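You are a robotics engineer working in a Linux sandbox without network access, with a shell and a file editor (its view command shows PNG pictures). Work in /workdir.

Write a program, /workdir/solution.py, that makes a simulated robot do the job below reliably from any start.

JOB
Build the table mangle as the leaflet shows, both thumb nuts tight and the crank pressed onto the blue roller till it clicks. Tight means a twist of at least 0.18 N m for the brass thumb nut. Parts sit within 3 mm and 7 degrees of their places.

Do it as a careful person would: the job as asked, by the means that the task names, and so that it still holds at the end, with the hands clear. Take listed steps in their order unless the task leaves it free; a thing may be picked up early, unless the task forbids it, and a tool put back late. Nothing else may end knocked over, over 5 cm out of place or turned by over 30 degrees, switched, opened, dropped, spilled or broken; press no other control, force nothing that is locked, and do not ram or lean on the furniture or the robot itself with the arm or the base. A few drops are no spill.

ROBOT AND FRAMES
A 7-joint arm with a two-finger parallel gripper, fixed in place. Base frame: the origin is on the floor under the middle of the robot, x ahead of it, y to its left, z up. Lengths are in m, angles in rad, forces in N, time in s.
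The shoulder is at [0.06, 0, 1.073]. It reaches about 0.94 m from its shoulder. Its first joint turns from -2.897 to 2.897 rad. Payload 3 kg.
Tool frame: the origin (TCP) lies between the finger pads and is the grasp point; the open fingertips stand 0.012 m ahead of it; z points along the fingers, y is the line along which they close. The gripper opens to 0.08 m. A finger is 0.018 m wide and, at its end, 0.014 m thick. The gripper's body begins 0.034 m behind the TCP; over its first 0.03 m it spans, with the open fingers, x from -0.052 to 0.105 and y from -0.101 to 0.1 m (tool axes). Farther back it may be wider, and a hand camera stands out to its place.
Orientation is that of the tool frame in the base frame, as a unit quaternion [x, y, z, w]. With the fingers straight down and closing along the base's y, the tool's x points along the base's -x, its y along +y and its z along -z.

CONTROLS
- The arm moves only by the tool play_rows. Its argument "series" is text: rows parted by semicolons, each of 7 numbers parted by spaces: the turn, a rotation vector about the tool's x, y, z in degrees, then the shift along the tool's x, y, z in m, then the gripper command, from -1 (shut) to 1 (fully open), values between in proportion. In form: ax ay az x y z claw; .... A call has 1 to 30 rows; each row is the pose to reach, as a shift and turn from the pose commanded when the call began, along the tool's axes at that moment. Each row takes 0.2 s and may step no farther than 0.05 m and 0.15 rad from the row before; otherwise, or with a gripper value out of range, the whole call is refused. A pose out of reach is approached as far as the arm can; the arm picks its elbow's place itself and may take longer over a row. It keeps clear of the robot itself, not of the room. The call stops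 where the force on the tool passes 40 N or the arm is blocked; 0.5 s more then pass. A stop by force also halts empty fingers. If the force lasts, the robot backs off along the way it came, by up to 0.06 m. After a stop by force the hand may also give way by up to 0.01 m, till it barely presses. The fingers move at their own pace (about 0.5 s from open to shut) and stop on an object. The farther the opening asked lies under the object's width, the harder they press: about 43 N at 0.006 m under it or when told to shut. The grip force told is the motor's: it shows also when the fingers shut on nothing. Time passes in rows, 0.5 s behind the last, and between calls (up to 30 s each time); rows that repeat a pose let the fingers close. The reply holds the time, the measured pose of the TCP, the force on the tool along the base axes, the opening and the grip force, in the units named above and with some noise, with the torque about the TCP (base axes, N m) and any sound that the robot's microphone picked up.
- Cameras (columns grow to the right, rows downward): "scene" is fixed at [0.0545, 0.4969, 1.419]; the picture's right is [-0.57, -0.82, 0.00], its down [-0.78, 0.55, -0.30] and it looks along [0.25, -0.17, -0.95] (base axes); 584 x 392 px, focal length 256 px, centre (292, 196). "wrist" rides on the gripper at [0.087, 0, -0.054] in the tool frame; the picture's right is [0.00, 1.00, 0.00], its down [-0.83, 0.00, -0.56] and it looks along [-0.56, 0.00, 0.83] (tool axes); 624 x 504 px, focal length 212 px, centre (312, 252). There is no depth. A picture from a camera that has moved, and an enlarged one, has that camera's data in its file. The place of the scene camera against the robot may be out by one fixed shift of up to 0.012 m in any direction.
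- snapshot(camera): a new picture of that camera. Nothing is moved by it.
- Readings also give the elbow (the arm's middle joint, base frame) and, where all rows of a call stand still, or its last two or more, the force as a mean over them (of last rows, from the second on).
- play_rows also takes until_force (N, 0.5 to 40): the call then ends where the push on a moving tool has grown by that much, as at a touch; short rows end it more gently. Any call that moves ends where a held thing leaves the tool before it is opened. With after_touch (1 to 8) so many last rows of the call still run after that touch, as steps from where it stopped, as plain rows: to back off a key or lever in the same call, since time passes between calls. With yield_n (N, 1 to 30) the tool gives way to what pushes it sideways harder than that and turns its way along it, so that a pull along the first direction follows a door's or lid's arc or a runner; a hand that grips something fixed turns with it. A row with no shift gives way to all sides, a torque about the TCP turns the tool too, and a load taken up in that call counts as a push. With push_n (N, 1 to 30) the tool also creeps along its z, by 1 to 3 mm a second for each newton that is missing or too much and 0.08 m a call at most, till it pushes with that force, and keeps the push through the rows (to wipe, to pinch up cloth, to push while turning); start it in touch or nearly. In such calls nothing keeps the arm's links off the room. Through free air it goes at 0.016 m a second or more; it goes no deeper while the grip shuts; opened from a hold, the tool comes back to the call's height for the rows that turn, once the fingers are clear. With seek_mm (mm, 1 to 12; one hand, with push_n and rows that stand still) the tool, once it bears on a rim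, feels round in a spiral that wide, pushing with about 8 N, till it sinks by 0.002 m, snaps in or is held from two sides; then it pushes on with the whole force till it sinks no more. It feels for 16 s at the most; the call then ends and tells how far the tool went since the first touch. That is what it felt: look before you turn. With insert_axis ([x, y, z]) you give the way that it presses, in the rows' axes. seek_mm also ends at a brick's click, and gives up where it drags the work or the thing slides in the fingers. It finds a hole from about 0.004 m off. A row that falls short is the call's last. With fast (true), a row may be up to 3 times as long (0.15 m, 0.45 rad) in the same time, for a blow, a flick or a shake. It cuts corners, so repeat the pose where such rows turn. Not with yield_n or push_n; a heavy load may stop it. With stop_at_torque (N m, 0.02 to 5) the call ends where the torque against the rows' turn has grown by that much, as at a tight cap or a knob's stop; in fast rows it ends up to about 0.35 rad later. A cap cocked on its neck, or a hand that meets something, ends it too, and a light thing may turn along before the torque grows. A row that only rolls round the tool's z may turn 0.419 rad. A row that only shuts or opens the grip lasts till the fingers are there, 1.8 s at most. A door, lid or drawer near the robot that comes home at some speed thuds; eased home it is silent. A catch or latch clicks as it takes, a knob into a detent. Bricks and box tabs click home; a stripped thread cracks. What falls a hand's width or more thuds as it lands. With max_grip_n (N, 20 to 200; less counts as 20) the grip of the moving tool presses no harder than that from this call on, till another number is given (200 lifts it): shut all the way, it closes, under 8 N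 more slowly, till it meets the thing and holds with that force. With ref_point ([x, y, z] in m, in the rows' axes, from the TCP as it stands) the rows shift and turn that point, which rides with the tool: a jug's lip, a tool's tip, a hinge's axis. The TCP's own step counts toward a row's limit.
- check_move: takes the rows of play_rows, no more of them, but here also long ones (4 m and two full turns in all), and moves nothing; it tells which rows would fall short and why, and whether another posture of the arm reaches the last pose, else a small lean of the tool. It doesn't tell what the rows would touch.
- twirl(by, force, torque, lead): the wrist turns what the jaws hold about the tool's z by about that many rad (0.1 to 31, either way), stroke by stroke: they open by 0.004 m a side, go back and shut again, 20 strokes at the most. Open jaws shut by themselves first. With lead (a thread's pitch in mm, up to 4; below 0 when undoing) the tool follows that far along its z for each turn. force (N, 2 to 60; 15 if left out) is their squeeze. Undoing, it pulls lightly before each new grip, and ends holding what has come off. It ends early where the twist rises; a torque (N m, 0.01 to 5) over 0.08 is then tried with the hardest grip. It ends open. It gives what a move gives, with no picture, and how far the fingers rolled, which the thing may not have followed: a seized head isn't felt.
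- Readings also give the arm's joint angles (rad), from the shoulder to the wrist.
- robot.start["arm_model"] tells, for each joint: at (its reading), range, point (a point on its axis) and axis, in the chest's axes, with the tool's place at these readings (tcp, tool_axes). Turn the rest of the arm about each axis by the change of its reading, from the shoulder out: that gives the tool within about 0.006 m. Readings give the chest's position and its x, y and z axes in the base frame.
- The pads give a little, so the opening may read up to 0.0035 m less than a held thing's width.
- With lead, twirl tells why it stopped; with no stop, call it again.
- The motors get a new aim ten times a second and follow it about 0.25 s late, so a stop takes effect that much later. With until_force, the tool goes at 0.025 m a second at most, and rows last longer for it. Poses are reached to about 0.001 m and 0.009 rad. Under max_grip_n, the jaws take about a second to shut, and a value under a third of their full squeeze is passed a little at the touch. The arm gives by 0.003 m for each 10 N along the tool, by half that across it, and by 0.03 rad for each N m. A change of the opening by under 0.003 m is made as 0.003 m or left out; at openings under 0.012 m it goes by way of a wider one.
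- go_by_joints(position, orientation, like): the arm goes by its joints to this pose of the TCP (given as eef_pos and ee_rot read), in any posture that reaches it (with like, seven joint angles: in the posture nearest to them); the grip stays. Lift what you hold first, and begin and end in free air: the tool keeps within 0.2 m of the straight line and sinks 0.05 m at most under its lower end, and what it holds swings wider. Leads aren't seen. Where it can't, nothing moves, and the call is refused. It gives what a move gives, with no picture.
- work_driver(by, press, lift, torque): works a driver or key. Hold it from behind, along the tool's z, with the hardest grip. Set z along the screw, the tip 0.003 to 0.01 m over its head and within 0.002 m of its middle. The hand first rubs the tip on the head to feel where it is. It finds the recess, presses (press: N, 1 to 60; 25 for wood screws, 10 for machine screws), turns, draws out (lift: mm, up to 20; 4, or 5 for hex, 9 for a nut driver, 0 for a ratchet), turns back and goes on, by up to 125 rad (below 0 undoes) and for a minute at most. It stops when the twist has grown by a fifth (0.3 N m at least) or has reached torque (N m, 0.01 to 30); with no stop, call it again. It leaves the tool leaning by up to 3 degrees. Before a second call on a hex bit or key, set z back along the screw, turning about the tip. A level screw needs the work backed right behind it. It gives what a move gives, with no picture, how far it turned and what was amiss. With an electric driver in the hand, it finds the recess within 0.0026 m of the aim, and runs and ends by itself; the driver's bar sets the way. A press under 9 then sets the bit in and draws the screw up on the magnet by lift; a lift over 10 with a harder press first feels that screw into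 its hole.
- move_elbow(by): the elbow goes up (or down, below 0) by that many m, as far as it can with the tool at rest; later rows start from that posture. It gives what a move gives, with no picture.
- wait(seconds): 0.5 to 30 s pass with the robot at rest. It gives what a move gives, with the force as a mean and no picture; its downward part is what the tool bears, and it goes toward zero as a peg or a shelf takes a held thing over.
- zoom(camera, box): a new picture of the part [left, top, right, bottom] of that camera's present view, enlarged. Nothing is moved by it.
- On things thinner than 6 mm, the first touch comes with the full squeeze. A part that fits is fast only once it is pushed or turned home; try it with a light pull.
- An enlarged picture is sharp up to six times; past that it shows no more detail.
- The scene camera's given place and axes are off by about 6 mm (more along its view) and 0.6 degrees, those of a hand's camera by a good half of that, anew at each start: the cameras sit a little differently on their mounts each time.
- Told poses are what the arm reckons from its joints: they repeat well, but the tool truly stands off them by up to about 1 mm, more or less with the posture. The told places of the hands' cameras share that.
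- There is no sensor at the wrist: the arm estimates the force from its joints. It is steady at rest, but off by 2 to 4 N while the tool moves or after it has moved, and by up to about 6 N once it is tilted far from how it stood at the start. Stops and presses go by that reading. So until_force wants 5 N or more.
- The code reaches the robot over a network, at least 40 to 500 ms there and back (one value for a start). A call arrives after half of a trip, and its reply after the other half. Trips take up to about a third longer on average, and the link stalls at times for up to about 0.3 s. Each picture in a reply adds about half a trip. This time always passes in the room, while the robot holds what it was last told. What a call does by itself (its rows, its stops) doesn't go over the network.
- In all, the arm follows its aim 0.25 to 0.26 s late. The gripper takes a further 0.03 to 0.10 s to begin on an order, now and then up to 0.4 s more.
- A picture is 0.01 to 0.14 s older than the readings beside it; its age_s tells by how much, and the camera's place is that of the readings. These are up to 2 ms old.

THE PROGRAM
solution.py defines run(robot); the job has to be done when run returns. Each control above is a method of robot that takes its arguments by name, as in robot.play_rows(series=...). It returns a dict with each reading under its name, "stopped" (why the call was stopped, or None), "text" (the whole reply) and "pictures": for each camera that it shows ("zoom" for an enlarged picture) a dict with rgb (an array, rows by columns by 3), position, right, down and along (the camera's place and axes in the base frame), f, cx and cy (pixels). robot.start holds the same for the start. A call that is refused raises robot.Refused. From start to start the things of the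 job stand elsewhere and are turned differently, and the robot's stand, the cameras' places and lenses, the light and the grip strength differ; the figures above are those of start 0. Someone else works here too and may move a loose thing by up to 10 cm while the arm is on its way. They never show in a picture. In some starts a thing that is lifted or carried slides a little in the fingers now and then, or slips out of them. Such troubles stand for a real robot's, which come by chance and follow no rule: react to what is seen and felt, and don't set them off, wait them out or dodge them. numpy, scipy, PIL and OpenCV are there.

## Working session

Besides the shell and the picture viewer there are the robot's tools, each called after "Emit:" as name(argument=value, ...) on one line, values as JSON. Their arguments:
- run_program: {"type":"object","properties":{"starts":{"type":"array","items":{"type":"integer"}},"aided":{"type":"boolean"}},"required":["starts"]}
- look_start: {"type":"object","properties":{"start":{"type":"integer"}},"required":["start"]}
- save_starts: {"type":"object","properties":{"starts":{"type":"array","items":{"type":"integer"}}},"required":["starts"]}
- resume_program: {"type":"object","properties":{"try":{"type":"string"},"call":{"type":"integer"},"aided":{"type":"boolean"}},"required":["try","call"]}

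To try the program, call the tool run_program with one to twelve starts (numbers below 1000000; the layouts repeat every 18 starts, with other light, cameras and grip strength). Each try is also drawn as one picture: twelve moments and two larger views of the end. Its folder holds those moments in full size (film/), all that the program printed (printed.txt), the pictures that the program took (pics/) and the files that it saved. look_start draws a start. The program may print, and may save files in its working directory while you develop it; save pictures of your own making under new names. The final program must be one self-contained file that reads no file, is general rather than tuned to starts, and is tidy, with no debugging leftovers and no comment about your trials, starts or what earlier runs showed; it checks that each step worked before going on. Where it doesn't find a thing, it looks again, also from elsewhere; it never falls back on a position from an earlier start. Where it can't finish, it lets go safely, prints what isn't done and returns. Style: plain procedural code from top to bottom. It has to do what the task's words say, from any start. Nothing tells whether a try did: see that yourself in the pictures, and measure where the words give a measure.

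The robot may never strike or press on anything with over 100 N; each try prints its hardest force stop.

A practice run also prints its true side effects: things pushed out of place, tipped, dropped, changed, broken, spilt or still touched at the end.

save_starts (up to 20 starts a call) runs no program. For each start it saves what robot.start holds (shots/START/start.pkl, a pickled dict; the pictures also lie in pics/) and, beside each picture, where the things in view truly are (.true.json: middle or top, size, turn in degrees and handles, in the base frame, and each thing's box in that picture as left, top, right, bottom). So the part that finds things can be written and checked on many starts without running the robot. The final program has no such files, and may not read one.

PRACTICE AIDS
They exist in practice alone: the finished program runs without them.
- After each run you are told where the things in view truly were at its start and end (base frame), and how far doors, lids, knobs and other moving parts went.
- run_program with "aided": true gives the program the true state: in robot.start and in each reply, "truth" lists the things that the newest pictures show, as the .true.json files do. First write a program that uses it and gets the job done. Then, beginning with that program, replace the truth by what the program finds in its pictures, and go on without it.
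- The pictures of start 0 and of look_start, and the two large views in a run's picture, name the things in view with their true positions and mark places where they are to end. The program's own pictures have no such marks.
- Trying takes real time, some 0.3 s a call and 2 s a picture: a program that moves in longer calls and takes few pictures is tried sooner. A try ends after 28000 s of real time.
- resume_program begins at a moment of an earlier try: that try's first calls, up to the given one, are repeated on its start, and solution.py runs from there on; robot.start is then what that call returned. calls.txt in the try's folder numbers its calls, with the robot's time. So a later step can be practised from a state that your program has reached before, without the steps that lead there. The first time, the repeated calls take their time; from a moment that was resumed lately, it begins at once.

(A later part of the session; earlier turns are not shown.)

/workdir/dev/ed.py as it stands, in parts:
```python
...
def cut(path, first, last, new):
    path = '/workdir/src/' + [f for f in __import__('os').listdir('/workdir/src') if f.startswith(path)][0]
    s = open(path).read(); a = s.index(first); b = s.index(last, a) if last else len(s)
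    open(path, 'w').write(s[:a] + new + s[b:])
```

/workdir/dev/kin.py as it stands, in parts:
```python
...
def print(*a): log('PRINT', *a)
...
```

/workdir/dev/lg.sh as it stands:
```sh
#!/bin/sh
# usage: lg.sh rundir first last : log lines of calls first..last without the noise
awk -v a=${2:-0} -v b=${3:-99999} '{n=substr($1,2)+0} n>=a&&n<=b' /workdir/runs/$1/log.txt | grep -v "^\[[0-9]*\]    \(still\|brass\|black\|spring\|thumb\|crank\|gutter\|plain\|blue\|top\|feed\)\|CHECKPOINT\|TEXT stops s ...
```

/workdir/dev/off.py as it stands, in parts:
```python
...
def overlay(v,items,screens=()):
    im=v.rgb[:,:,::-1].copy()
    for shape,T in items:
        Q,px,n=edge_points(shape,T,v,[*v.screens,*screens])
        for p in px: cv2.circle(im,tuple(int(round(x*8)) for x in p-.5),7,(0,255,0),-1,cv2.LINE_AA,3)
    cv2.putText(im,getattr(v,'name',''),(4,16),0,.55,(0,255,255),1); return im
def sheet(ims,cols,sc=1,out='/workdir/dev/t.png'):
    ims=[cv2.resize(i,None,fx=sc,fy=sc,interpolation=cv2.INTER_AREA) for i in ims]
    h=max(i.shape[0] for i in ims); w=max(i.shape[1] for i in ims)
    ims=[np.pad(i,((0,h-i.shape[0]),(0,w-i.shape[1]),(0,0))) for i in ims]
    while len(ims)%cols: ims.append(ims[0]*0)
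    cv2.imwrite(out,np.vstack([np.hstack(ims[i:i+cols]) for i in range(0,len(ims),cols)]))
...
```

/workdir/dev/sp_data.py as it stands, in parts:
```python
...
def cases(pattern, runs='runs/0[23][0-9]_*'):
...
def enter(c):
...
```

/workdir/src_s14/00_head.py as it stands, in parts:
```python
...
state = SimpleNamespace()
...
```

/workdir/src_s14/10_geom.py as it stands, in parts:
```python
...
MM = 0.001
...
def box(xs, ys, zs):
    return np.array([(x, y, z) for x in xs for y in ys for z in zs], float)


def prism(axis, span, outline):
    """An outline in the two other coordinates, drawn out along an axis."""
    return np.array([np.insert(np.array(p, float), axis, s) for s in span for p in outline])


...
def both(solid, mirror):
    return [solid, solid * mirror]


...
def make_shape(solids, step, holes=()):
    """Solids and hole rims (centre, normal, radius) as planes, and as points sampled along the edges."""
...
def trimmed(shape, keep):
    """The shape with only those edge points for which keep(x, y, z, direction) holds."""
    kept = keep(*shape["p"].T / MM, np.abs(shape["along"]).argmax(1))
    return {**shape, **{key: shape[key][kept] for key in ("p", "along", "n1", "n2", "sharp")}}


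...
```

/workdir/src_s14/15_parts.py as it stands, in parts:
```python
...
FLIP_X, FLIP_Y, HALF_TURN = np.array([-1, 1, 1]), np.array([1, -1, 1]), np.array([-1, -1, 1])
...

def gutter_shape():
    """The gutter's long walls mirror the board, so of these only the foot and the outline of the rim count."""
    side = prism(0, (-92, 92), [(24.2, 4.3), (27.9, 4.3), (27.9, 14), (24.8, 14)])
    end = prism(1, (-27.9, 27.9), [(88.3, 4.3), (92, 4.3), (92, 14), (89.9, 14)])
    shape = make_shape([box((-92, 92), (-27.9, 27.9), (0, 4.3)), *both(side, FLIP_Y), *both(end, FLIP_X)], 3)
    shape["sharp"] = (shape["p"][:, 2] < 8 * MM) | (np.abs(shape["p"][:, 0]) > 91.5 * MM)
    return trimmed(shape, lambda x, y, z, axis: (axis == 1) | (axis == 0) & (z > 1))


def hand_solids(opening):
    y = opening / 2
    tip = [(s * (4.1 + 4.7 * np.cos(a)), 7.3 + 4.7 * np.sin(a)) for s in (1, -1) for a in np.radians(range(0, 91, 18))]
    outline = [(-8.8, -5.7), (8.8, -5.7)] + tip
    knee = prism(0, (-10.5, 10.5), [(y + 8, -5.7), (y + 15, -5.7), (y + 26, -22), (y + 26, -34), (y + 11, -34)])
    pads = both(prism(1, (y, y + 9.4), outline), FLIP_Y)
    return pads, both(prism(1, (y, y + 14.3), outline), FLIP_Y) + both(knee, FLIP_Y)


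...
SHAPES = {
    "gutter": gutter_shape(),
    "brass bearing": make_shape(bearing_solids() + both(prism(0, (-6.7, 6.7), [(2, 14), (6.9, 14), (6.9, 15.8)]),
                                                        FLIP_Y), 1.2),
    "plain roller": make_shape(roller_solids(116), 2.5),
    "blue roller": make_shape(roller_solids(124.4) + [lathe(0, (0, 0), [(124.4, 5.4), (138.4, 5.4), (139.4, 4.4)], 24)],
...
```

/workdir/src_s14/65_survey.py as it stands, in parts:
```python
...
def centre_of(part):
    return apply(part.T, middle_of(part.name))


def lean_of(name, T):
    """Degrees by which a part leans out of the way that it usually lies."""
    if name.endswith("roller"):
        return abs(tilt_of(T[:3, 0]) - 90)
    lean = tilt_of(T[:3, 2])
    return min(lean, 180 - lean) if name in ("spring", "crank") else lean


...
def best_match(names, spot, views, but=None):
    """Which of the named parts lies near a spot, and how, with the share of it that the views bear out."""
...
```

Emit:
save_starts(starts=[1020,1021,1022,1023,1024,1025,1026,1027,1028,1029,1030,1031,1032,1033,1034,1035,1036,1037,1038,1039])

```text
shots/1020: start.pkl, pics/000_scene.true.json, pics/000_wrist.true.json
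shots/1021: start.pkl, pics/000_scene.true.json, pics/000_wrist.true.json
shots/1022: start.pkl, pics/000_scene.true.json, pics/000_wrist.true.json
shots/1023: start.pkl, pics/000_scene.true.json, pics/000_wrist.true.json
shots/1024: start.pkl, pics/000_scene.true.json, pics/000_wrist.true.json
shots/1025: start.pkl, pics/000_scene.true.json, pics/000_wrist.true.json
shots/1026: start.pkl, pics/000_scene.true.json, pics/000_wrist.true.json
shots/1027: start.pkl, pics/000_scene.true.json, pics/000_wrist.true.json
shots/1028: start.pkl, pics/000_scene.true.json, pics/000_wrist.true.json
shots/1029: start.pkl, pics/000_scene.true.json, pics/000_wrist.true.json
shots/1030: start.pkl, pics/000_scene.true.json, pics/000_wrist.true.json
shots/1031: start.pkl, pics/000_scene.true.json, pics/000_wrist.true.json
shots/1032: start.pkl, pics/000_scene.true.json, pics/000_wrist.true.json
shots/1033: start.pkl, pics/000_scene.true.json, pics/000_wrist.true.json
shots/1034: start.pkl, pics/000_scene.true.json, pics/000_wrist.true.json
shots/1035: start.pkl, pics/000_scene.true.json, pics/000_wrist.true.json
shots/1036: start.pkl, pics/000_scene.true.json, pics/000_wrist.true.json
shots/1037: start.pkl, pics/000_scene.true.json, pics/000_wrist.true.json
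shots/1038: start.pkl, pics/000_scene.true.json, pics/000_wrist.true.json
shots/1039: start.pkl, pics/000_scene.true.json, pics/000_wrist.true.json
```

Emit:
save_starts(starts=[1040,1041,1042,1043,1044,1045,1046,1047,1048,1049,1050,1051,1052,1053,1054,1055,1056,1057,1058,1059])

```text
shots/1040: start.pkl, pics/000_scene.true.json, pics/000_wrist.true.json
shots/1041: start.pkl, pics/000_scene.true.json, pics/000_wrist.true.json
shots/1042: start.pkl, pics/000_scene.true.json, pics/000_wrist.true.json
shots/1043: start.pkl, pics/000_scene.true.json, pics/000_wrist.true.json
shots/1044: start.pkl, pics/000_scene.true.json, pics/000_wrist.true.json
shots/1045: start.pkl, pics/000_scene.true.json, pics/000_wrist.true.json
shots/1046: start.pkl, pics/000_scene.true.json, pics/000_wrist.true.json
shots/1047: start.pkl, pics/000_scene.true.json, pics/000_wrist.true.json
shots/1048: start.pkl, pics/000_scene.true.json, pics/000_wrist.true.json
shots/1049: start.pkl, pics/000_scene.true.json, pics/000_wrist.true.json
shots/1050: start.pkl, pics/000_scene.true.json, pics/000_wrist.true.json
shots/1051: start.pkl, pics/000_scene.true.json, pics/000_wrist.true.json
shots/1052: start.pkl, pics/000_scene.true.json, pics/000_wrist.true.json
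shots/1053: start.pkl, pics/000_scene.true.json, pics/000_wrist.true.json
shots/1054: start.pkl, pics/000_scene.true.json, pics/000_wrist.true.json
shots/1055: start.pkl, pics/000_scene.true.json, pics/000_wrist.true.json
shots/1056: start.pkl, pics/000_scene.true.json, pics/000_wrist.true.json
shots/1057: start.pkl, pics/000_scene.true.json, pics/000_wrist.true.json
shots/1058: start.pkl, pics/000_scene.true.json, pics/000_wrist.true.json
shots/1059: start.pkl, pics/000_scene.true.json, pics/000_wrist.true.json
```

Emit:
save_starts(starts=[1060,1061,1062,1063,1064,1065,1066,1067,1068,1069,1070,1071,1072,1073,1074,1075,1076,1077,1078,1079])

```text
shots/1060: start.pkl, pics/000_scene.true.json, pics/000_wrist.true.json
shots/1061: start.pkl, pics/000_scene.true.json, pics/000_wrist.true.json
shots/1062: start.pkl, pics/000_scene.true.json, pics/000_wrist.true.json
shots/1063: start.pkl, pics/000_scene.true.json, pics/000_wrist.true.json
shots/1064: start.pkl, pics/000_scene.true.json, pics/000_wrist.true.json
shots/1065: start.pkl, pics/000_scene.true.json, pics/000_wrist.true.json
shots/1066: start.pkl, pics/000_scene.true.json, pics/000_wrist.true.json
shots/1067: start.pkl, pics/000_scene.true.json, pics/000_wrist.true.json
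shots/1068: start.pkl, pics/000_scene.true.json, pics/000_wrist.true.json
shots/1069: start.pkl, pics/000_scene.true.json, pics/000_wrist.true.json
shots/1070: start.pkl, pics/000_scene.true.json, pics/000_wrist.true.json
shots/1071: start.pkl, pics/000_scene.true.json, pics/000_wrist.true.json
shots/1072: start.pkl, pics/000_scene.true.json, pics/000_wrist.true.json
shots/1073: start.pkl, pics/000_scene.true.json, pics/000_wrist.true.json
shots/1074: start.pkl, pics/000_scene.true.json, pics/000_wrist.true.json
shots/1075: start.pkl, pics/000_scene.true.json, pics/000_wrist.true.json
shots/1076: start.pkl, pics/000_scene.true.json, pics/000_wrist.true.json
shots/1077: start.pkl, pics/000_scene.true.json, pics/000_wrist.true.json
shots/1078: start.pkl, pics/000_scene.true.json, pics/000_wrist.true.json
shots/1079: start.pkl, pics/000_scene.true.json, pics/000_wrist.true.json
```

Emit:
save_starts(starts=[133,131,1080,1081,1082,1083,1084,1085,1086,1087,1088,1089,1090,1091,1092,1093,1094,1095,1096,1097])

```text
shots/133: start.pkl, pics/000_scene.true.json, pics/000_wrist.true.json
shots/131: start.pkl, pics/000_scene.true.json, pics/000_wrist.true.json
shots/1080: start.pkl, pics/000_scene.true.json, pics/000_wrist.true.json
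shots/1081: start.pkl, pics/000_scene.true.json, pics/000_wrist.true.json
shots/1082: start.pkl, pics/000_scene.true.json, pics/000_wrist.true.json
shots/1083: start.pkl, pics/000_scene.true.json, pics/000_wrist.true.json
shots/1084: start.pkl, pics/000_scene.true.json, pics/000_wrist.true.json
shots/1085: start.pkl, pics/000_scene.true.json, pics/000_wrist.true.json
shots/1086: start.pkl, pics/000_scene.true.json, pics/000_wrist.true.json
shots/1087: start.pkl, pics/000_scene.true.json, pics/000_wrist.true.json
shots/1088: start.pkl, pics/000_scene.true.json, pics/000_wrist.true.json
shots/1089: start.pkl, pics/000_scene.true.json, pics/000_wrist.true.json
shots/1090: start.pkl, pics/000_scene.true.json, pics/000_wrist.true.json
shots/1091: start.pkl, pics/000_scene.true.json, pics/000_wrist.true.json
shots/1092: start.pkl, pics/000_scene.true.json, pics/000_wrist.true.json
shots/1093: start.pkl, pics/000_scene.true.json, pics/000_wrist.true.json
shots/1094: start.pkl, pics/000_scene.true.json, pics/000_wrist.true.json
shots/1095: start.pkl, pics/000_scene.true.json, pics/000_wrist.true.json
shots/1096: start.pkl, pics/000_scene.true.json, pics/000_wrist.true.json
shots/1097: start.pkl, pics/000_scene.true.json, pics/000_wrist.true.json
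```

```bash
cd /workdir && cat > dev/light.py <<'E'
import cv2,numpy as np,glob,os
rows=[]
for d in glob.glob('/workdir/shots/*'):
    n=int(os.path.basename(d)); im=cv2.imread(d+'/pics/000_wrist.png')[:,:,::-1].astype(np.float32)
    g=im.mean(2); hp=g-cv2.GaussianBlur(g,(0,0),1.0); 
    noise=np.median(np.abs(hp))/(g.mean()+25)*100; sharp=np.percentile(np.abs(hp),99.7)/(g.mean()+25)*100
    m=np.median(im.reshape(-1,3),0)
    rows.append((n,n%18,g.mean(),(im.max(2)>250).mean()*100,m[0]/m[2],noise,sharp))
rows=np.array(rows); np.set_printoptions(precision=2,suppress=True,linewidth=150)
for k,name in (2,'bright'),(4,'cast'),(5,'noise'),(6,'sharp'):
    r=rows[np.argsort(rows[:,k])]; print(name,'median %.2f'%np.median(rows[:,k])); print(r[:5]); print(r[-6:])
print(rows[np.isin(rows[:,0],(131,133))])
E
python dev/light.py
```

```text
bright median 128.25
[[  10.     10.     84.59    0.      1.07    0.62   19.11]
 [ 131.      5.     91.01    0.      1.14    0.47   39.5 ]
 [1061.     17.    102.21    0.      1.34    0.63   36.32]
 [1008.      0.    102.69    0.01    1.12    0.46   30.62]
 [1065.      3.    102.7     0.      1.07    0.93   18.98]]
[[1042.     16.    155.06    1.17    1.14    0.81   14.29]
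 [1091.     11.    157.14    8.48    1.2     0.35   22.68]
 [   1.      1.    158.46   10.74    1.17    0.36   26.11]
 [   8.      8.    160.53    8.13    1.14    0.79   26.96]
 [1076.     14.    166.11    6.53    1.05    0.56   30.09]
 [ 133.      7.    182.52   36.39    1.18    0.58   13.69]]
cast median 1.13
[[   7.      7.    143.38    1.97    0.91    0.64   28.32]
 [1043.     17.    108.      0.02    0.94    0.36   28.65]
 [1053.      9.    141.05    0.87    0.94    0.42   18.39]
 [1073.     11.    130.66    0.01    0.95    0.4    22.67]
 [  17.     17.    144.68    6.57    0.95    0.42   19.49]]
[[1007.     17.    128.31    0.14    1.34    0.4    27.09]
 [1030.      4.    138.96    0.68    1.37    0.45   17.14]
 [1066.      4.    132.89    0.      1.38    0.38   14.26]
 [   6.      6.    122.3     1.85    1.42    0.44   51.73]
 [1034.      8.    116.89    0.03    1.43    0.54   29.03]
 [1078.     16.    117.91    0.      1.47    0.46   21.8 ]]
noise median 0.57
[[1090.     10.    146.17    1.7     1.1     0.27   24.11]
 [   5.      5.    121.12    0.      0.97    0.3    10.21]
 [1013.      5.    147.56    0.59    0.99    0.31   12.95]
 [1082.      2.    145.23    0.79    1.1     0.34   29.25]
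 [   3.      3.    133.27    2.3     1.26    0.35   25.77]]
[[1012.      4.    111.82    0.09    1.19    0.93   35.44]
 [1065.      3.    102.7     0.      1.07    0.93   18.98]
 [1032.      6.    106.58    1.74    1.3     0.94   47.52]
 [1035.      9.    132.38    0.33    1.25    0.95   32.96]
 [1048.      4.    117.91    0.3     1.1     0.97   38.71]
 [1003.     13.    120.93    0.      1.04    1.05   39.22]]
sharp median 25.47
[[   5.      5.    121.12    0.      0.97    0.3    10.21]
 [  12.     12.    129.7     0.      1.12    0.41   11.17]
 [1036.     10.    137.95    2.51    1.31    0.42   12.52]
 [1013.      5.    147.56    0.59    0.99    0.31   12.95]
 [  14.     14.    147.79    1.11    1.17    0.54   13.  ]]
[[1032.      6.    106.58    1.74    1.3     0.94   47.52]
 [1010.      2.    122.69    0.13    1.03    0.41   49.24]
 [1075.     13.    119.64    0.4     1.26    0.65   50.89]
 [1062.      0.    128.35    0.63    1.02    0.61   51.48]
 [   6.      6.    122.3     1.85    1.42    0.44   51.73]
 [1050.      6.    111.93    0.28    1.05    0.59   53.86]]
[[131.     5.    91.01   0.     1.14   0.47  39.5 ]
 [133.     7.   182.52  36.39   1.18   0.58  13.69]]
```

```bash
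cd /workdir && grep -H "SITS gutter" runs/04[12]_start*/log.txt | cut -c6-150; sh dev/lg.sh 042_start128 85 260 200 | grep -v "^\[[0-9]*\]    [a-z ]* \(True\|False\) e" | head -120
```

```text
041_start108/log.txt:[95] SITS gutter 0.90 [1.  0.3 0.2] 0.8 truth [0.  0.9 1. ] T0 frame [-0.1  0.3  0. ]
041_start108/log.txt:[664] SITS gutter 0.87 [1.3 1.8 0.2] 0.8 truth [0.  0.9 1. ] T0 frame [ 0.4 -0.3  0.7]
041_start109/log.txt:[113] SITS gutter 0.83 [-0.   0.5 -0.1] 1.1 truth [-1.4  0.9  1. ] T0 frame [ 0.1 -0.1 -0.1]
041_start109/log.txt:[600] SITS gutter 0.89 [-0.6  0.6 -0. ] 1.2 truth [-0.7  0.2  1. ] T0 frame [ 0.7 -0.7  0.3]
041_start111/log.txt:[88] SITS gutter 0.90 [ 1.9 -0.   0.1] 1.1 truth [ 1.5 -0.5  1. ] T0 frame [ 0.   0.2 -0.2]
041_start111/log.txt:[779] SITS gutter 0.89 [0.8 1.1 0. ] 0.1 truth [0.8 0.2 1. ] T0 frame [ 0.6 -0.   0.3]
041_start112/log.txt:[104] SITS gutter 0.93 [1.8 0.3 0.5] 1.4 truth [0.7 0.2 1. ] T0 frame [-0.7 -0.1  0.2]
041_start112/log.txt:[609] SITS gutter 0.84 [1.2 1.5 0.4] 1.3 truth [1.4 0.9 1. ] T0 frame [0.2 1.  0.3]
041_start113/log.txt:[87] SITS gutter 0.82 [0.2 0.7 0.4] 0.6 truth [-0.8  0.2  1. ] T0 frame [-0.2  0.2 -0.2]
041_start113/log.txt:[852] SITS gutter 0.92 [ 0.9  1.1 -0. ] 0.7 truth [-0.8  0.2  1. ] T0 frame [-0.2 -0.   0.1]
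041_start117/log.txt:[86] SITS gutter 0.90 [ 0.2 -0.2  0.2] 1.2 truth [-0.6  0.2  1. ] T0 frame [-0.  -0.3 -0. ]
041_start117/log.txt:[569] SITS gutter 0.89 [-0.1  0.3  0.1] 0.4 truth [-0.6  0.2  1. ] T0 frame [ 0.2 -0.7  0.3]
041_start118/log.txt:[91] SITS gutter 0.82 [0.4 0.8 0.7] 0.7 truth [1.2 0.9 1. ] T0 frame [-0.3  0.4  0.2]
041_start118/log.txt:[630] SITS gutter 0.89 [1.  1.7 0.1] 0.2 truth [0.6 0.2 1. ] T0 frame [ 0.9 -0.3  0.8]
041_start120/log.txt:[112] SITS gutter 0.90 [-0.2  0.6  0.5] 1.2 truth [-0.7  0.2  1. ] T0 frame [-0.7 -0.1 -0.2]
041_start120/log.txt:[689] SITS gutter 0.85 [-0.6  0.8  0.5] 1.3 truth [-0.7  0.2  1. ] T0 frame [-0.5  0.3  0.1]
041_start121/log.txt:[91] SITS gutter 0.90 [-0.8 -0.1 -0. ] 0.5 truth [-1.4 -0.5  1. ] T0 frame [-0.1  0.1 -0.4]
041_start121/log.txt:[611] SITS gutter 0.85 [-1.   0.4 -0.3] 0.5 truth [-2.1  0.2  1. ] T0 frame [-0.1  0.3 -0.6]
041_start122/log.txt:[116] SITS gutter 0.95 [-0.  -0.8  0. ] 1.0 truth [ 0.1 -0.5  1. ] T0 frame [-0.3 -0.1 -0.2]
041_start122/log.txt:[599] SITS gutter 0.85 [0.6 0.3 0.1] 0.5 truth [ 0.1 -0.5  1. ] T0 frame [ 0.1 -0.1  0.2]
041_start124/log.txt:[101] SITS gutter 0.89 [ 0.6 -0.3  0.8] 1.2 truth [-0.  -0.5  1. ] T0 frame [-0.1  0.4  0.8]
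041_start124/log.txt:[628] SITS gutter 0.79 [ 0.7 -0.4 -0.2] 0.3 truth [-0.  -0.5  1. ] T0 frame [ 0.  -0.1  1. ]
042_start115/log.txt:[94] SITS gutter 0.81 [ 0.2 -0.7 -0.5] 0.5 truth [-0.2 -0.   1. ] T0 frame [ 0.3 -0.  -0.7]
042_start115/log.txt:[750] SITS gutter 0.83 [-0.1 -0.6 -0.5] 0.1 truth [-1.1 -1.   1. ] T0 frame [ 0.5 -1.4 -0. ]
042_start125/log.txt:[95] SITS gutter 0.90 [ 0.3 -0.   0.5] 1.2 truth [-0.8  0.2  1. ] T0 frame [-0.6  0.   0. ]
042_start125/log.txt:[590] SITS gutter 0.90 [ 1.  -0.2  0.7] 1.1 truth [-0.1 -0.5  1. ] T0 frame [ 0.1 -0.6  0.8]
042_start126/log.txt:[94] SITS gutter 0.94 [-0.2  1.   0.7] 1.1 truth [-1.4  0.9  1. ] T0 frame [-0.6  0.4  0.3]
042_start126/log.txt:[734] SITS gutter 0.82 [-0.8  0.9 -0.1] 0.2 truth [-0.7  0.2  1. ] T0 frame [ 0.3 -0.4  0.8]
042_start127/log.txt:[133] SITS gutter 0.84 [ 0.5 -0.2 -1.2] 0.1 truth [-0.  -0.5  1. ] T0 frame [-0.6  0.2  0.3]
042_start127/log.txt:[637] SITS gutter 0.85 [-0.3 -0.4 -0. ] 0.6 truth [-0.  -0.5  1. ] T0 frame [ 0.2 -0.5  1. ]
042_start128/log.txt:[100] SITS gutter 0.82 [3.2 0.3 0.4] 0.9 truth [ 1. -0.  1.] T0 frame [-0.1  0.  -0. ]
042_start129/log.txt:[90] SITS gutter 0.85 [0.2 0.2 0.2] 0.5 truth [ 0.1 -0.5  1. ] T0 frame [-0.   0.2 -0.2]
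042_start129/log.txt:[623] SITS gutter 0.88 [-0.7  0.3  0. ] 0.5 truth [-0.6  0.2  1. ] T0 frame [-0.1 -0.9 -0.4]
042_start130/log.txt:[99] SITS gutter 0.94 [-0.5 -0.9  0.2] 1.2 truth [-1.4 -0.5  1. ] T0 frame [ 0.1  0.3 -0.4]
042_start130/log.txt:[596] SITS gutter 0.85 [-1.4  0.3  0.1] 1.1 truth [-0.7 -1.2  1. ] T0 frame [0.2 0.1 0.2]
042_start131/log.txt:[87] SITS gutter 0.93 [ 0.  -0.   0.1] 1.4 truth [-0.8 -1.2  1. ] T0 frame [-0.3  0.  -0.5]
042_start131/log.txt:[627] SITS gutter 0.85 [0.6 0.5 0.1] 0.6 truth [-0.1 -0.5  1. ] T0 frame [ 0.6 -0.3  0.1]
042_start132/log.txt:[86] SITS gutter 0.93 [ 0.1 -0.3  0.2] 1.0 truth [-0.7  0.2  1. ] T0 frame [ 0.   0.2 -0.1]
042_start132/log.txt:[652] SITS gutter 0.86 [-0.3  0.7  0. ] 0.3 truth [-0.7  0.2  1. ] T0 frame [-0.4 -0.7  0.1]
042_start133/log.txt:[171] SITS gutter 0.83 [-0.  -0.2  0.4] 0.1 truth [-1.2 -0.   1. ] T0 frame [-0.5 -0.   0. ]
042_start134/log.txt:[99] SITS gutter 0.88 [0.  0.4 0.1] 1.4 truth [ 0.  -0.5  1. ] T0 frame [-0.5  0.4 -0.5]
042_start134/log.txt:[643] SITS gutter 0.89 [-0.2  0.4  0. ] 1.3 truth [-0.7  0.2  1. ] T0 frame [ 0.4 -0.2  0.9]
042_start135/log.txt:[86] SITS gutter 0.85 [-0.3  0.  -0.2] 1.3 truth [-1.3  0.9  1. ] T0 frame [-0.5 -0.2 -0.4]
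042_start135/log.txt:[646] SITS gutter 0.93 [-1.   0.4 -0.2] 1.2 truth [-0.6  0.2  1. ] T0 frame [ 0.  -0.1 -0. ]
[90] feel 62.8 left 0.2 F [ 0.4 -0.8  1.2] None [-0.1 -0.2 -0.3 -0.2  0.2  0.2]
[90] SLID IN 3
[91] frame here 0.86 [ 0.2 -0.2  0.4 -0.   0.1 -0.1]
[94] feel 24.2 left 0.6 F [ 1.1 -0.9  1. ] None [ 0.2  0.2  0.6 -0.2  0.1  0.2]
[100] SITS gutter 0.82 [3.2 0.3 0.4] 0.9 truth [ 1. -0.  1.] T0 frame [-0.1  0.  -0. ]
[100] TROUBLE the gutter does not sit as it should
[104] match gutter 0.85 [ 2.  0. 20.] lean 1 truth gutter T0 [ 0.6 -0.9 -0.5]
[104] grip gutter [47  0 20] [0. 1. 0.] tilt 0 69.4
[107] feel 30.0 left 0.1 F [-1.1  0.7  0.6] None [-0.   0.5  0.1  0.2  0.   0. ]
[108] gripped w 55.4 of 55.4 F [-1.2  1.4  0.4] [ 0.5  0.   0.2  0.  -0.2  0. ]
[109] seat room 5.5
[110]    TEXT stopped in row 7: the held thing left the tool; the commanded pose is now the measured one
[110] TROUBLE the gutter has slipped out of the fingers
[116] frame in survey 0.71 [-0.5  0.  -0.4 -0.   0.1  0. ]
[116]    large gutter 0.94 [  3. -44.  22.]
[120] match gutter 0.94 [ -2. -48.  22.] lean 180 truth gutter T0 [  4.2   2.  -15.6]
[120] survey, large done; missing []
[120] survey done; missing []
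[124] match gutter 0.93 [ -2. -48.  22.] lean 180 truth gutter T0 [  4.5   1.7 -15.9]
[128] match feed shelf 0.96 [-260. -222.   27.] lean 0 truth feed shelf T0 [ 0.4 -0.7 -1. ]
[128] grip gutter [ 0  0 20] [0. 1. 0.] tilt -16 69.4
[130] hover fit 0.92 [ 0.  -0.2  1.3 -0.5  0.1  0.1]
[132] feel 30.0 left 0.4 F [-1.3 -1.6  1. ] None [-0.1  0.2  0.4 -0.2 -0.1  0.2]
[133] gripped w 56.1 of 55.4 F [-1.3 -1.5  0.9] [-0.2  0.  -0.4 -0.1  0.2  0.2]
[134] swung 0.54/0.54 [ 0.4 -0.  -0.3  0.3 -0.4  1. ]
[134] in hand 0.54/0.86 w 56.1 [ 0.4 -0.  -0.3  0.3 -0.4  1. ] [-1.9 -0.  -0.7  0.1 -8.8 -0.1]
[135] put down gutter [ -77.56 -178.55   92.59] tilt 64 lean 109
[138] feel 20.0 left 0.2 F [-0.8 -1.3  1. ] None [-0.5  0.2  0.2 -0.1  0.3  0.2]
[144] match None 0.50 [ -81. -180.   90.] None truth gutter T180 [ 82.6 -24.7  81.4]
[148] match gutter 0.51 [ -68. -168.   21.] lean 166 truth gutter T180 [ 93.9 -37.1  13.2]
[154] frame in survey 0.92 [-0.2  0.1  0.3 -0.   0.  -0.1]
[154]    large gutter 0.93 [-103. -267.    8.]
[155] elbow 0.015 [-0.13  0.4  -0.53  1.73 -0.01  1.35 -0.65] [-0.2 -0.9 -0.1 -0.   0.  -0.2]
[159] match gutter 0.91 [-107. -257.    8.] lean 180 truth gutter T180 [ 5.   2.1 -0.6]
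[159] survey, large done; missing []
[159] survey done; missing []
[163] match gutter 0.89 [-107. -258.    8.] lean 180 truth gutter T180 [ 4.2  1.5 -0.4]
[167] match feed shelf 0.96 [-260. -222.   27.] lean 0 truth feed shelf T0 [ 0.5 -0.2 -0.7]
[167] grip gutter [ 0  0 20] [0. 1. 0.] tilt -16 69.4
[169] hover fit 0.69 [ 0.3 -0.5  1.3 -0.4 -0.3  0.1]
[171] feel 30.0 left 0.1 F [ 2.2 -0.3  1.8] None [ 0.4 -0.7  0.1 -0.  -0.1  0. ]
[172] gripped w 55.8 of 55.4 F [1.9 0.  1.5] [-0.2  0.1 -0.1 -0.1 -0.1  0. ]
[173] swung 0.65/0.65 [-0.5 -0.   0.   0.   0.   0. ]
[173] in hand 0.65/0.67 w 55.8 [-0.5 -0.   0.   0.   0.   0. ] [-0.5  0.  -0.7 -0.  -0.   0.1]
[174] put down gutter [ -73.77 -236.38   93.41] tilt 64 lean 100
[177] feel 20.0 left 0.6 F [-0.5  0.2  2.6] None [ 0.1 -0.1  0.6 -0.   0.1  0.3]
[183] match gutter 0.57 [ -96. -247.   31.] lean 107 truth gutter T167 [ 61.7 -57.3  28.8]
[188] match gutter 0.62 [ -83. -225.   48.] lean 75 truth gutter T167 [ 83.1 -70.4  45.9]
[192] match feed shelf 0.96 [-260. -222.   27.] lean 0 truth feed shelf T0 [ 0.7  0.  -0.9]
[196] match feed shelf 0.95 [-260. -221.   27.] lean 0 truth feed shelf T0 [ 0.8  0.  -0.8]
[196] grip feed shelf [ 0  0 53] [0. 1. 0.] tilt 0 57.8
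[198] hover fit 0.92 [-0.3 -0.1 -0.2  0.2 -0.   0.1]
[200] feel 30.0 left 0.5 F [0.8 0.2 1.3] None [-0.1  0.1  0.5  0.1 -0.   0.1]
[201] gripped w 43.2 of 43.8 F [0.9 0.1 1. ] [ 0.1  0.1  0.6 -0.  -0.1  0.1]
[202] swung 0.83/0.83 [ 0.2  0.1 -0.   0.   0.2  0.1]
[202] in hand 0.83/0.81 w 43.2 [ 0.2  0.1 -0.   0.   0.2  0.1] [-0.8 -0.   0.5 -0.1 -0.3 -0.1]
[203] put down feed shelf [ -19.88 -150.07   53.88] tilt 0 lean 0
[206] feel 20.0 left -0.7 F [ 2.9 -1.2  0.7] None [ 0.  -0.2 -0.7 -0.1  0.1 -0.2]
[212] match gutter 0.61 [ -80. -226.   20.] lean 170 truth feed shelf T0 [-77.1  59.4  -8.3]
[216] match feed shelf 0.85 [ -20. -149.   28.] lean 0 truth feed shelf T0 [-0.1 -0.3 -0.5]
[216] grip gutter [ 0  0 20] [0. 1. 0.] tilt -16 69.4
[216] DETOUR [ 0.55  0.01 -0.55  2.71  0.01  0.43  0.51] [  29.79 -155.34  137.52] [ -81.44 -227.96   53.19] 9.633793507443762
[217] DETOUR [ 0.49  0.14 -0.47  2.56  0.15  0.46 -0.1 ] [  29.81 -112.34  130.02] [ -81.44 -227.96   53.19] 9.633793507443762
[218] DETOUR [ 0.74  0.17 -0.7   2.56  0.25  0.46  1.39] [  29.81 -112.34  130.02] [ -81.44 -227.96   53.19] 9.633793507443762
[220] DETOUR [ 0.55  0.14 -0.52  2.57  0.17  0.45 -1.69] [  29.81 -112.34  130.02] [ -81.44 -227.96   53.19] 9.633793507443762
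[221] DETOUR [ 0.48  0.04 -0.48  2.37  0.03  0.74 -0.02] [ 29.82 -62.32 220.01] [ -81.44 -227.96   53.19] 9.633793507443762
[222] DETOUR [ 0.49  0.04 -0.49  2.37  0.03  0.74  1.55] [ 29.82 -62.32 220.01] [ -81.44 -227.96   53.19] 9.633793507443762
[224] DETOUR [ 0.36  0.04 -0.36  2.37  0.02  0.74 -1.58] [ 29.82 -62.32 220.01] [ -81.44 -227.96   53.19] 9.633793507443762
[225] DETOUR [ 0.19 -0.26 -0.19  2.5  -0.07  0.9   0.05] [  29.8  -122.31  290.03] [ -81.44 -227.96   53.19] 9.633793507443762
[226] TROUBLE no clear way was found
[230] match None 0.50 [ -80. -226.   20.] None truth feed shelf T0 [-77.1  59.4  -8.3]
[235] match gutter 0.76 [ -97. -225.   41.] lean 45 truth gutter T167 [ 83.6 -56.5  38.7]
[239] match feed shelf 0.96 [ -19. -149.   27.] lean 0 truth feed shelf T0 [ 0.3 -0.9 -0.8]
[239] grip gutter [-90.   0.  17.] [1. 0. 0.] tilt 10 17
[242] hover fit 0.22 [-0.3  0.6  0.5  0.3  0.1  0.2]
[242] TROUBLE the gutter is no longer where it was
[248] frame in survey 0.83 [-0.1  0.  -0.3  0.   0.  -0. ]
[248]    large gutter 0.42 [-245. -309.   -2.]
[252] match None 0.50 [-245. -309.   -2.] None truth thumb nut T42 [-13.4 -29.8  -3.1]
[256] match gutter 0.83 [-265. -293.   37.] lean 120 truth thumb nut T42 [ 2.4 -8.8 36.2]
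[256] survey, large done; missing []
[256] survey done; missing []
[260] match gutter 0.70 [-297. -252.   10.] lean 179 truth thumb nut T42 [43.5 22.7  8.9]
```

```bash
cd /workdir && python dev/tile.py dev/t.png 3 1 0 runs/042_start128/s100.jpg runs/042_start128/s104.jpg runs/042_start128/s120.jpg runs/042_start128/s134.jpg runs/042_start128/s159.jpg runs/042_start128/s173.jpg; cat src/10_geom.py | sed -n 60,178p
```

```text
    return np.degrees(np.arctan2(v[1], v[0]))


def tilt_of(v):
    """Degrees between a direction and straight up."""
    return np.degrees(np.arccos(np.clip(unit(v)[2], -1, 1)))


# ---------------------------------------------------------------- shapes: unions of convex solids, given in millimetres

def box(xs, ys, zs):
    return np.array([(x, y, z) for x in xs for y in ys for z in zs], float)


def prism(axis, span, outline):
    """An outline in the two other coordinates, drawn out along an axis."""
    return np.array([np.insert(np.array(p, float), axis, s) for s in span for p in outline])


def lathe(axis, centre, profile, sides=36, phase=0.0):
    """A profile of (place along the axis, radius) turned about an axis through centre."""
    a = phase + np.arange(sides) * 2 * np.pi / sides
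    ring = np.c_[np.cos(a), np.sin(a)]
    return np.vstack([np.insert(centre + r * ring, axis, s, axis=1) for s, r in profile])


def both(solid, mirror):
    return [solid, solid * mirror]


def hull_of(points):
    """The planes of a convex solid, and its edges with the normals on their two sides."""
    hull = ConvexHull(points)
    eq = hull.equations
    planes = eq[np.unique(np.round(eq / [1, 1, 1, MM], 3) + 0.0, axis=0, return_index=True)[1]]
    edges = []
    for i, corners in enumerate(hull.simplices):
        for k, j in enumerate(hull.neighbors[i]):
            if j > i and eq[i, :3] @ eq[j, :3] < 0.9999:
                edges.append((*points[np.delete(corners, k)], eq[i, :3], eq[j, :3]))
    return planes, edges


def depth_in(shape, points):
    """Per point, how deep it lies in the shape; below zero it lies outside."""
    planes = shape["planes"]
    return -np.maximum.reduceat(points @ planes[:, :3].T + planes[:, 3], shape["first"], axis=1).min(1)


def make_shape(solids, step, holes=()):
    """Solids and hole rims (centre, normal, radius) as planes, and as points sampled along the edges."""
    solids = [s * MM for s in solids]
    hulls = [hull_of(s) for s in solids]
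    shape = {"solids": solids, "corners": np.vstack(solids), "planes": np.vstack([h[0] for h in hulls]),
             "first": np.cumsum([0] + [len(h[0]) for h in hulls[:-1]])}
    rows, owed = [], 0.5
    for a, b, n1, n2 in [e for h in hulls for e in h[1]]:
        owed += np.linalg.norm(b - a) / (step * MM)
        count = int(owed)
        owed -= count
        rows += [np.r_[a + (b - a) * (k + 0.5) / count, unit(b - a), n1, n2] for k in range(count)]
    p, along, n1, n2 = np.array(rows).reshape(-1, 4, 3).transpose(1, 0, 2)
    cos = (n1 * n2).sum(1, keepdims=True)
    out1, out2 = unit(n1 - cos * n2), unit(n2 - cos * n1)
    beyond1, beyond2, outside = (depth_in(shape, p + 0.3 * MM * d) > 0
                                 for d in (out1 - 0.1 * n2, out2 - 0.1 * n1, unit(n1 + n2)))
    real = (~beyond1 & ~beyond2 & ~outside) | (outside & (beyond1 ^ beyond2))
    rows = np.array(rows)[real]
    sharp = (cos[:, 0] < 0.85)[real]
    for centre, normal, radius in holes:
        u = unit(np.cross(normal, [0.3, 0.5, 0.8]))
        a = np.linspace(0, 2 * np.pi, max(12, int(2 * np.pi * radius / step)), endpoint=False)[:, None]
        spoke = np.cos(a) * u + np.sin(a) * np.cross(normal, u)
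        face = np.tile(normal, (len(a), 2))
        rows = np.vstack([rows, np.hstack([(centre + radius * spoke) * MM, np.cross(normal, spoke), face])])
        sharp = np.r_[sharp, np.ones(len(a), bool)]
    span = np.array([shape["corners"].min(0), shape["corners"].max(0)])
    shape.update(p=rows[:, :3], along=rows[:, 3:6], n1=rows[:, 6:9], n2=rows[:, 9:], sharp=sharp, span=span,
                 box=box(*span.T), skin=np.vstack([rows[::max(1, int(3 / step)), :3], shape["corners"]]))
    return shape


def filling_of(shape):
    """A few hundred points spread through a shape."""
    points = np.random.default_rng(0).uniform(*shape["span"], (4000, 3))
    return points[depth_in(shape, points) > 0.7 * MM][:400]


def trimmed(shape, keep):
    """The shape with only those edge points for which keep(x, y, z, direction) holds."""
    kept = keep(*shape["p"].T / MM, np.abs(shape["along"]).argmax(1))
    return {**shape, **{key: shape[key][kept] for key in ("p", "along", "n1", "n2", "sharp")}}


def hidden_by(shape, points, eye, grow=-0.05 * MM):
    """Per point, whether the shape stands between it and the eye (all in the shape's frame)."""
    planes = shape["planes"]
    start = points @ planes[:, :3].T + (planes[:, 3] - grow)
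    rate = (planes[:, :3] @ eye + planes[:, 3] - grow) - start
    t = -start / np.where(np.abs(rate) < 1e-12, 1e-12, rate)
    enter = np.maximum.reduceat(np.where(rate < 0, t, 0), shape["first"], axis=1)
    leave = np.minimum.reduceat(np.where(rate >= 0, t, 1), shape["first"], axis=1)
    return (np.maximum(enter, 0) < np.minimum(leave, 1)).any(1)


def hidden(points, eye, screens):
    """Per point, whether any of the screens, given as (shape, pose), stands between it and the eye."""
    behind = [hidden_by(shape, apply(inv(T), points), apply(inv(T), eye), 0.3 * MM) for shape, T in screens]
    return np.any([np.zeros(len(points), bool), *behind], axis=0)


def seen_edges(shape, T, eye, screens=()):
    """Which edge points show from the eye; screens are other (shape, pose) that may stand in the way."""
    local = apply(inv(T), eye)
    ray = local - shape["p"]
    front1, front2 = (ray * shape["n1"]).sum(1) > 0, (ray * shape["n2"]).sum(1) > 0
    index = np.flatnonzero(np.where(shape["sharp"], front1 | front2, front1 ^ front2))
    index = index[~hidden_by(shape, shape["p"][index], local)]
    return index[~hidden(apply(T, shape["p"][index]), eye, screens)]
```

View /workdir/dev/t.png

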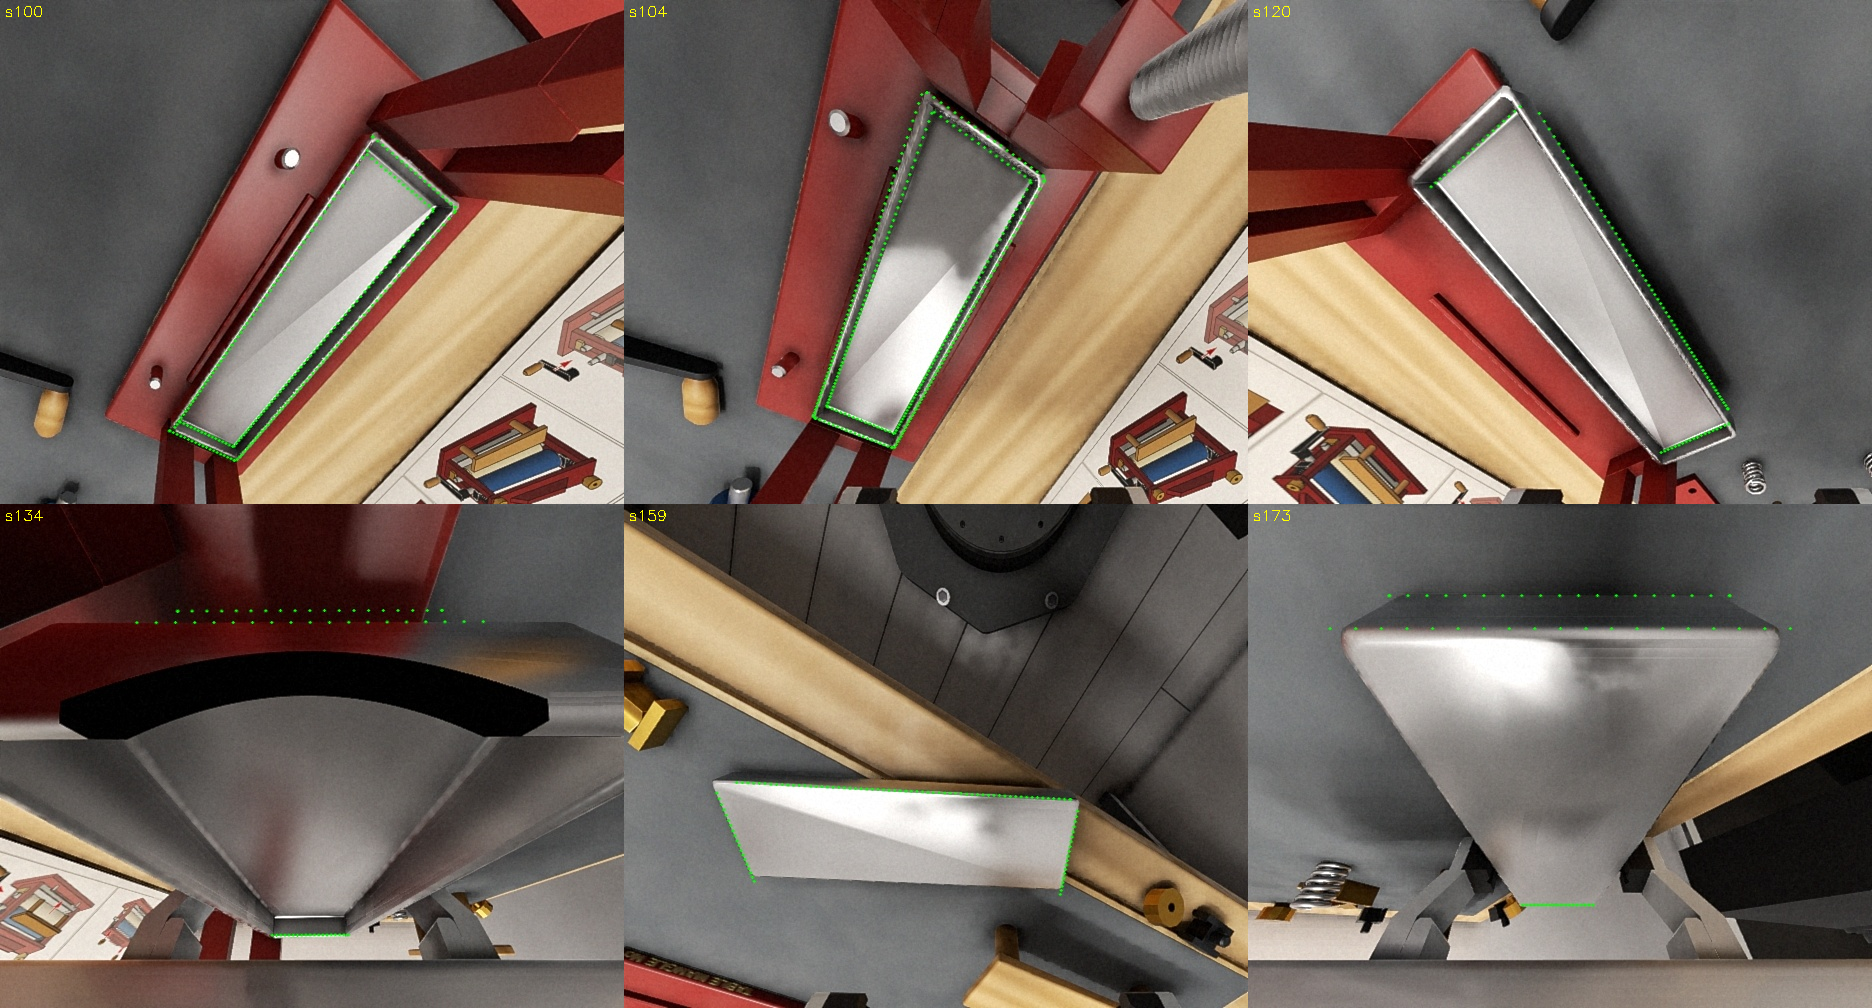

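```bash
cd /workdir && python - <<'E'
exec(open('dev/ed.py').read())
cut('15','def gutter_shape','def hand_solids','''def gutter_shape():
    """The gutter's long walls mirror the board, so of these only the foot and the outline of the rim count,
    and the lower edges only from below."""
    side = prism(0, (-92, 92), [(24.2, 4.3), (27.9, 4.3), (27.9, 14), (24.8, 14)])
    end = prism(1, (-27.9, 27.9), [(88.3, 4.3), (92, 4.3), (92, 14), (89.9, 14)])
    shape = make_shape([box((-92, 92), (-27.9, 27.9), (0, 4.3)), *both(side, FLIP_Y), *both(end, FLIP_X)], 3)
    x, _, z = np.abs(shape["p"].T) / MM
    shape["sharp"] = (z < 8) | (x > 91.5)
    shape["n1"][(z < 1) & (x < 91.5)] = shape["n2"][(z < 1) & (x < 91.5)] = -Z
    return trimmed(shape, lambda x, y, z, axis: axis < 2)


''')
E
sed -n 45,62p src/15_parts.py
cat > dev/gu1.py <<'E'
exec(open('/workdir/dev/sp_data.py').read())
def log(*a): LOG.append(' '.join(map(str,a)))
ims=[]
for c in cases('truth gutter','runs/042_start128'):
    if c.call not in (104,120,124,159,163,183,188,235): continue
    views=enter(c); LOG=[]; state.surveys=2
    state.loose=[p for p in state.loose if p.name!='gutter']; state.built=[]
    t=time.time(); m,s=best_match(['gutter'],c.spot,views)
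    print(c.call,c.tilt,'was',c.score,'now %.2f'%s,m and ((centre_of(m)-c.truth)/MM,lean_of('gutter',m.T)),LOG,'%.0fs'%(time.time()-t),flush=True)
    ims.append(overlay(views[1],[(SHAPES['gutter'],m.T)] if m else []))
sheet(ims,4,.75)
E
python dev/gu1.py
```

```text
def gutter_shape():
    """The gutter's long walls mirror the board, so of these only the foot and the outline of the rim count,
    and the lower edges only from below."""
    side = prism(0, (-92, 92), [(24.2, 4.3), (27.9, 4.3), (27.9, 14), (24.8, 14)])
    end = prism(1, (-27.9, 27.9), [(88.3, 4.3), (92, 4.3), (92, 14), (89.9, 14)])
    shape = make_shape([box((-92, 92), (-27.9, 27.9), (0, 4.3)), *both(side, FLIP_Y), *both(end, FLIP_X)], 3)
    x, _, z = np.abs(shape["p"].T) / MM
    shape["sharp"] = (z < 8) | (x > 91.5)
    shape["n1"][(z < 1) & (x < 91.5)] = shape["n2"][(z < 1) & (x < 91.5)] = -Z
    return trimmed(shape, lambda x, y, z, axis: axis < 2)


def hand_solids(opening):
    y = opening / 2
    tip = [(s * (4.1 + 4.7 * np.cos(a)), 7.3 + 4.7 * np.sin(a)) for s in (1, -1) for a in np.radians(range(0, 91, 18))]
    outline = [(-8.8, -5.7), (8.8, -5.7)] + tip
    knee = prism(0, (-10.5, 10.5), [(y + 8, -5.7), (y + 15, -5.7), (y + 26, -22), (y + 26, -34), (y + 11, -34)])
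    pads = both(prism(1, (y, y + 9.4), outline), FLIP_Y)
104 0 was 0.85 now 0.90 (array([ 0.82,  0.18, -2.13]), np.float64(175.86777245655702)) ['   gutter False e0.90 c1.00 lean 176 True', '   gutter True e0.82 c1.00 lean 0 True'] 19s
120 0 was 0.94 now 0.79 (array([  1.56,   4.46, -18.76]), np.float64(179.958693102219)) ['   gutter False e0.79 c1.00 lean 180 True', '   gutter True e0.78 c1.00 lean 165 True'] 18s
124 0 was 0.93 now 0.85 (array([ 0.19,  0.34, -2.8 ]), np.float64(164.99175129086538)) ['   gutter False e0.49 c1.00 lean 175 True', '   gutter True e0.85 c1.00 lean 165 True'] 19s
159 180 was 0.91 now 0.89 (array([-0.02,  0.04, -0.82]), np.float64(177.42879973026763)) ['   gutter False e0.89 c1.00 lean 177 True', '   gutter True e0.89 c1.00 lean 178 True'] 19s
163 180 was 0.89 now 0.87 (array([ 0.16, -0.77, -0.57]), np.float64(177.21949971324906)) ['   gutter False e0.81 c1.00 lean 180 True', '   gutter True e0.87 c1.00 lean 177 True'] 19s
183 167 was 0.57 now 0.92 (array([ 0.69,  0.47, -1.08]), np.float64(165.73982273415555)) ['   gutter False e0.90 c1.00 lean 172 False', '   gutter True e0.92 c1.00 lean 166 True'] 19s
188 167 was 0.62 now 0.50 None ['   gutter False e0.34 c1.00 lean 162 False', '   gutter True e0.74 c1.00 lean 55 False'] 21s
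235 167 was 0.76 now 0.77 (array([ 84.62, -64.02,  38.95]), np.float64(45.48876123497572)) ['   gutter False e0.32 c1.00 lean 158 False', '   gutter True e0.77 c1.00 lean 45 True'] 21s
```

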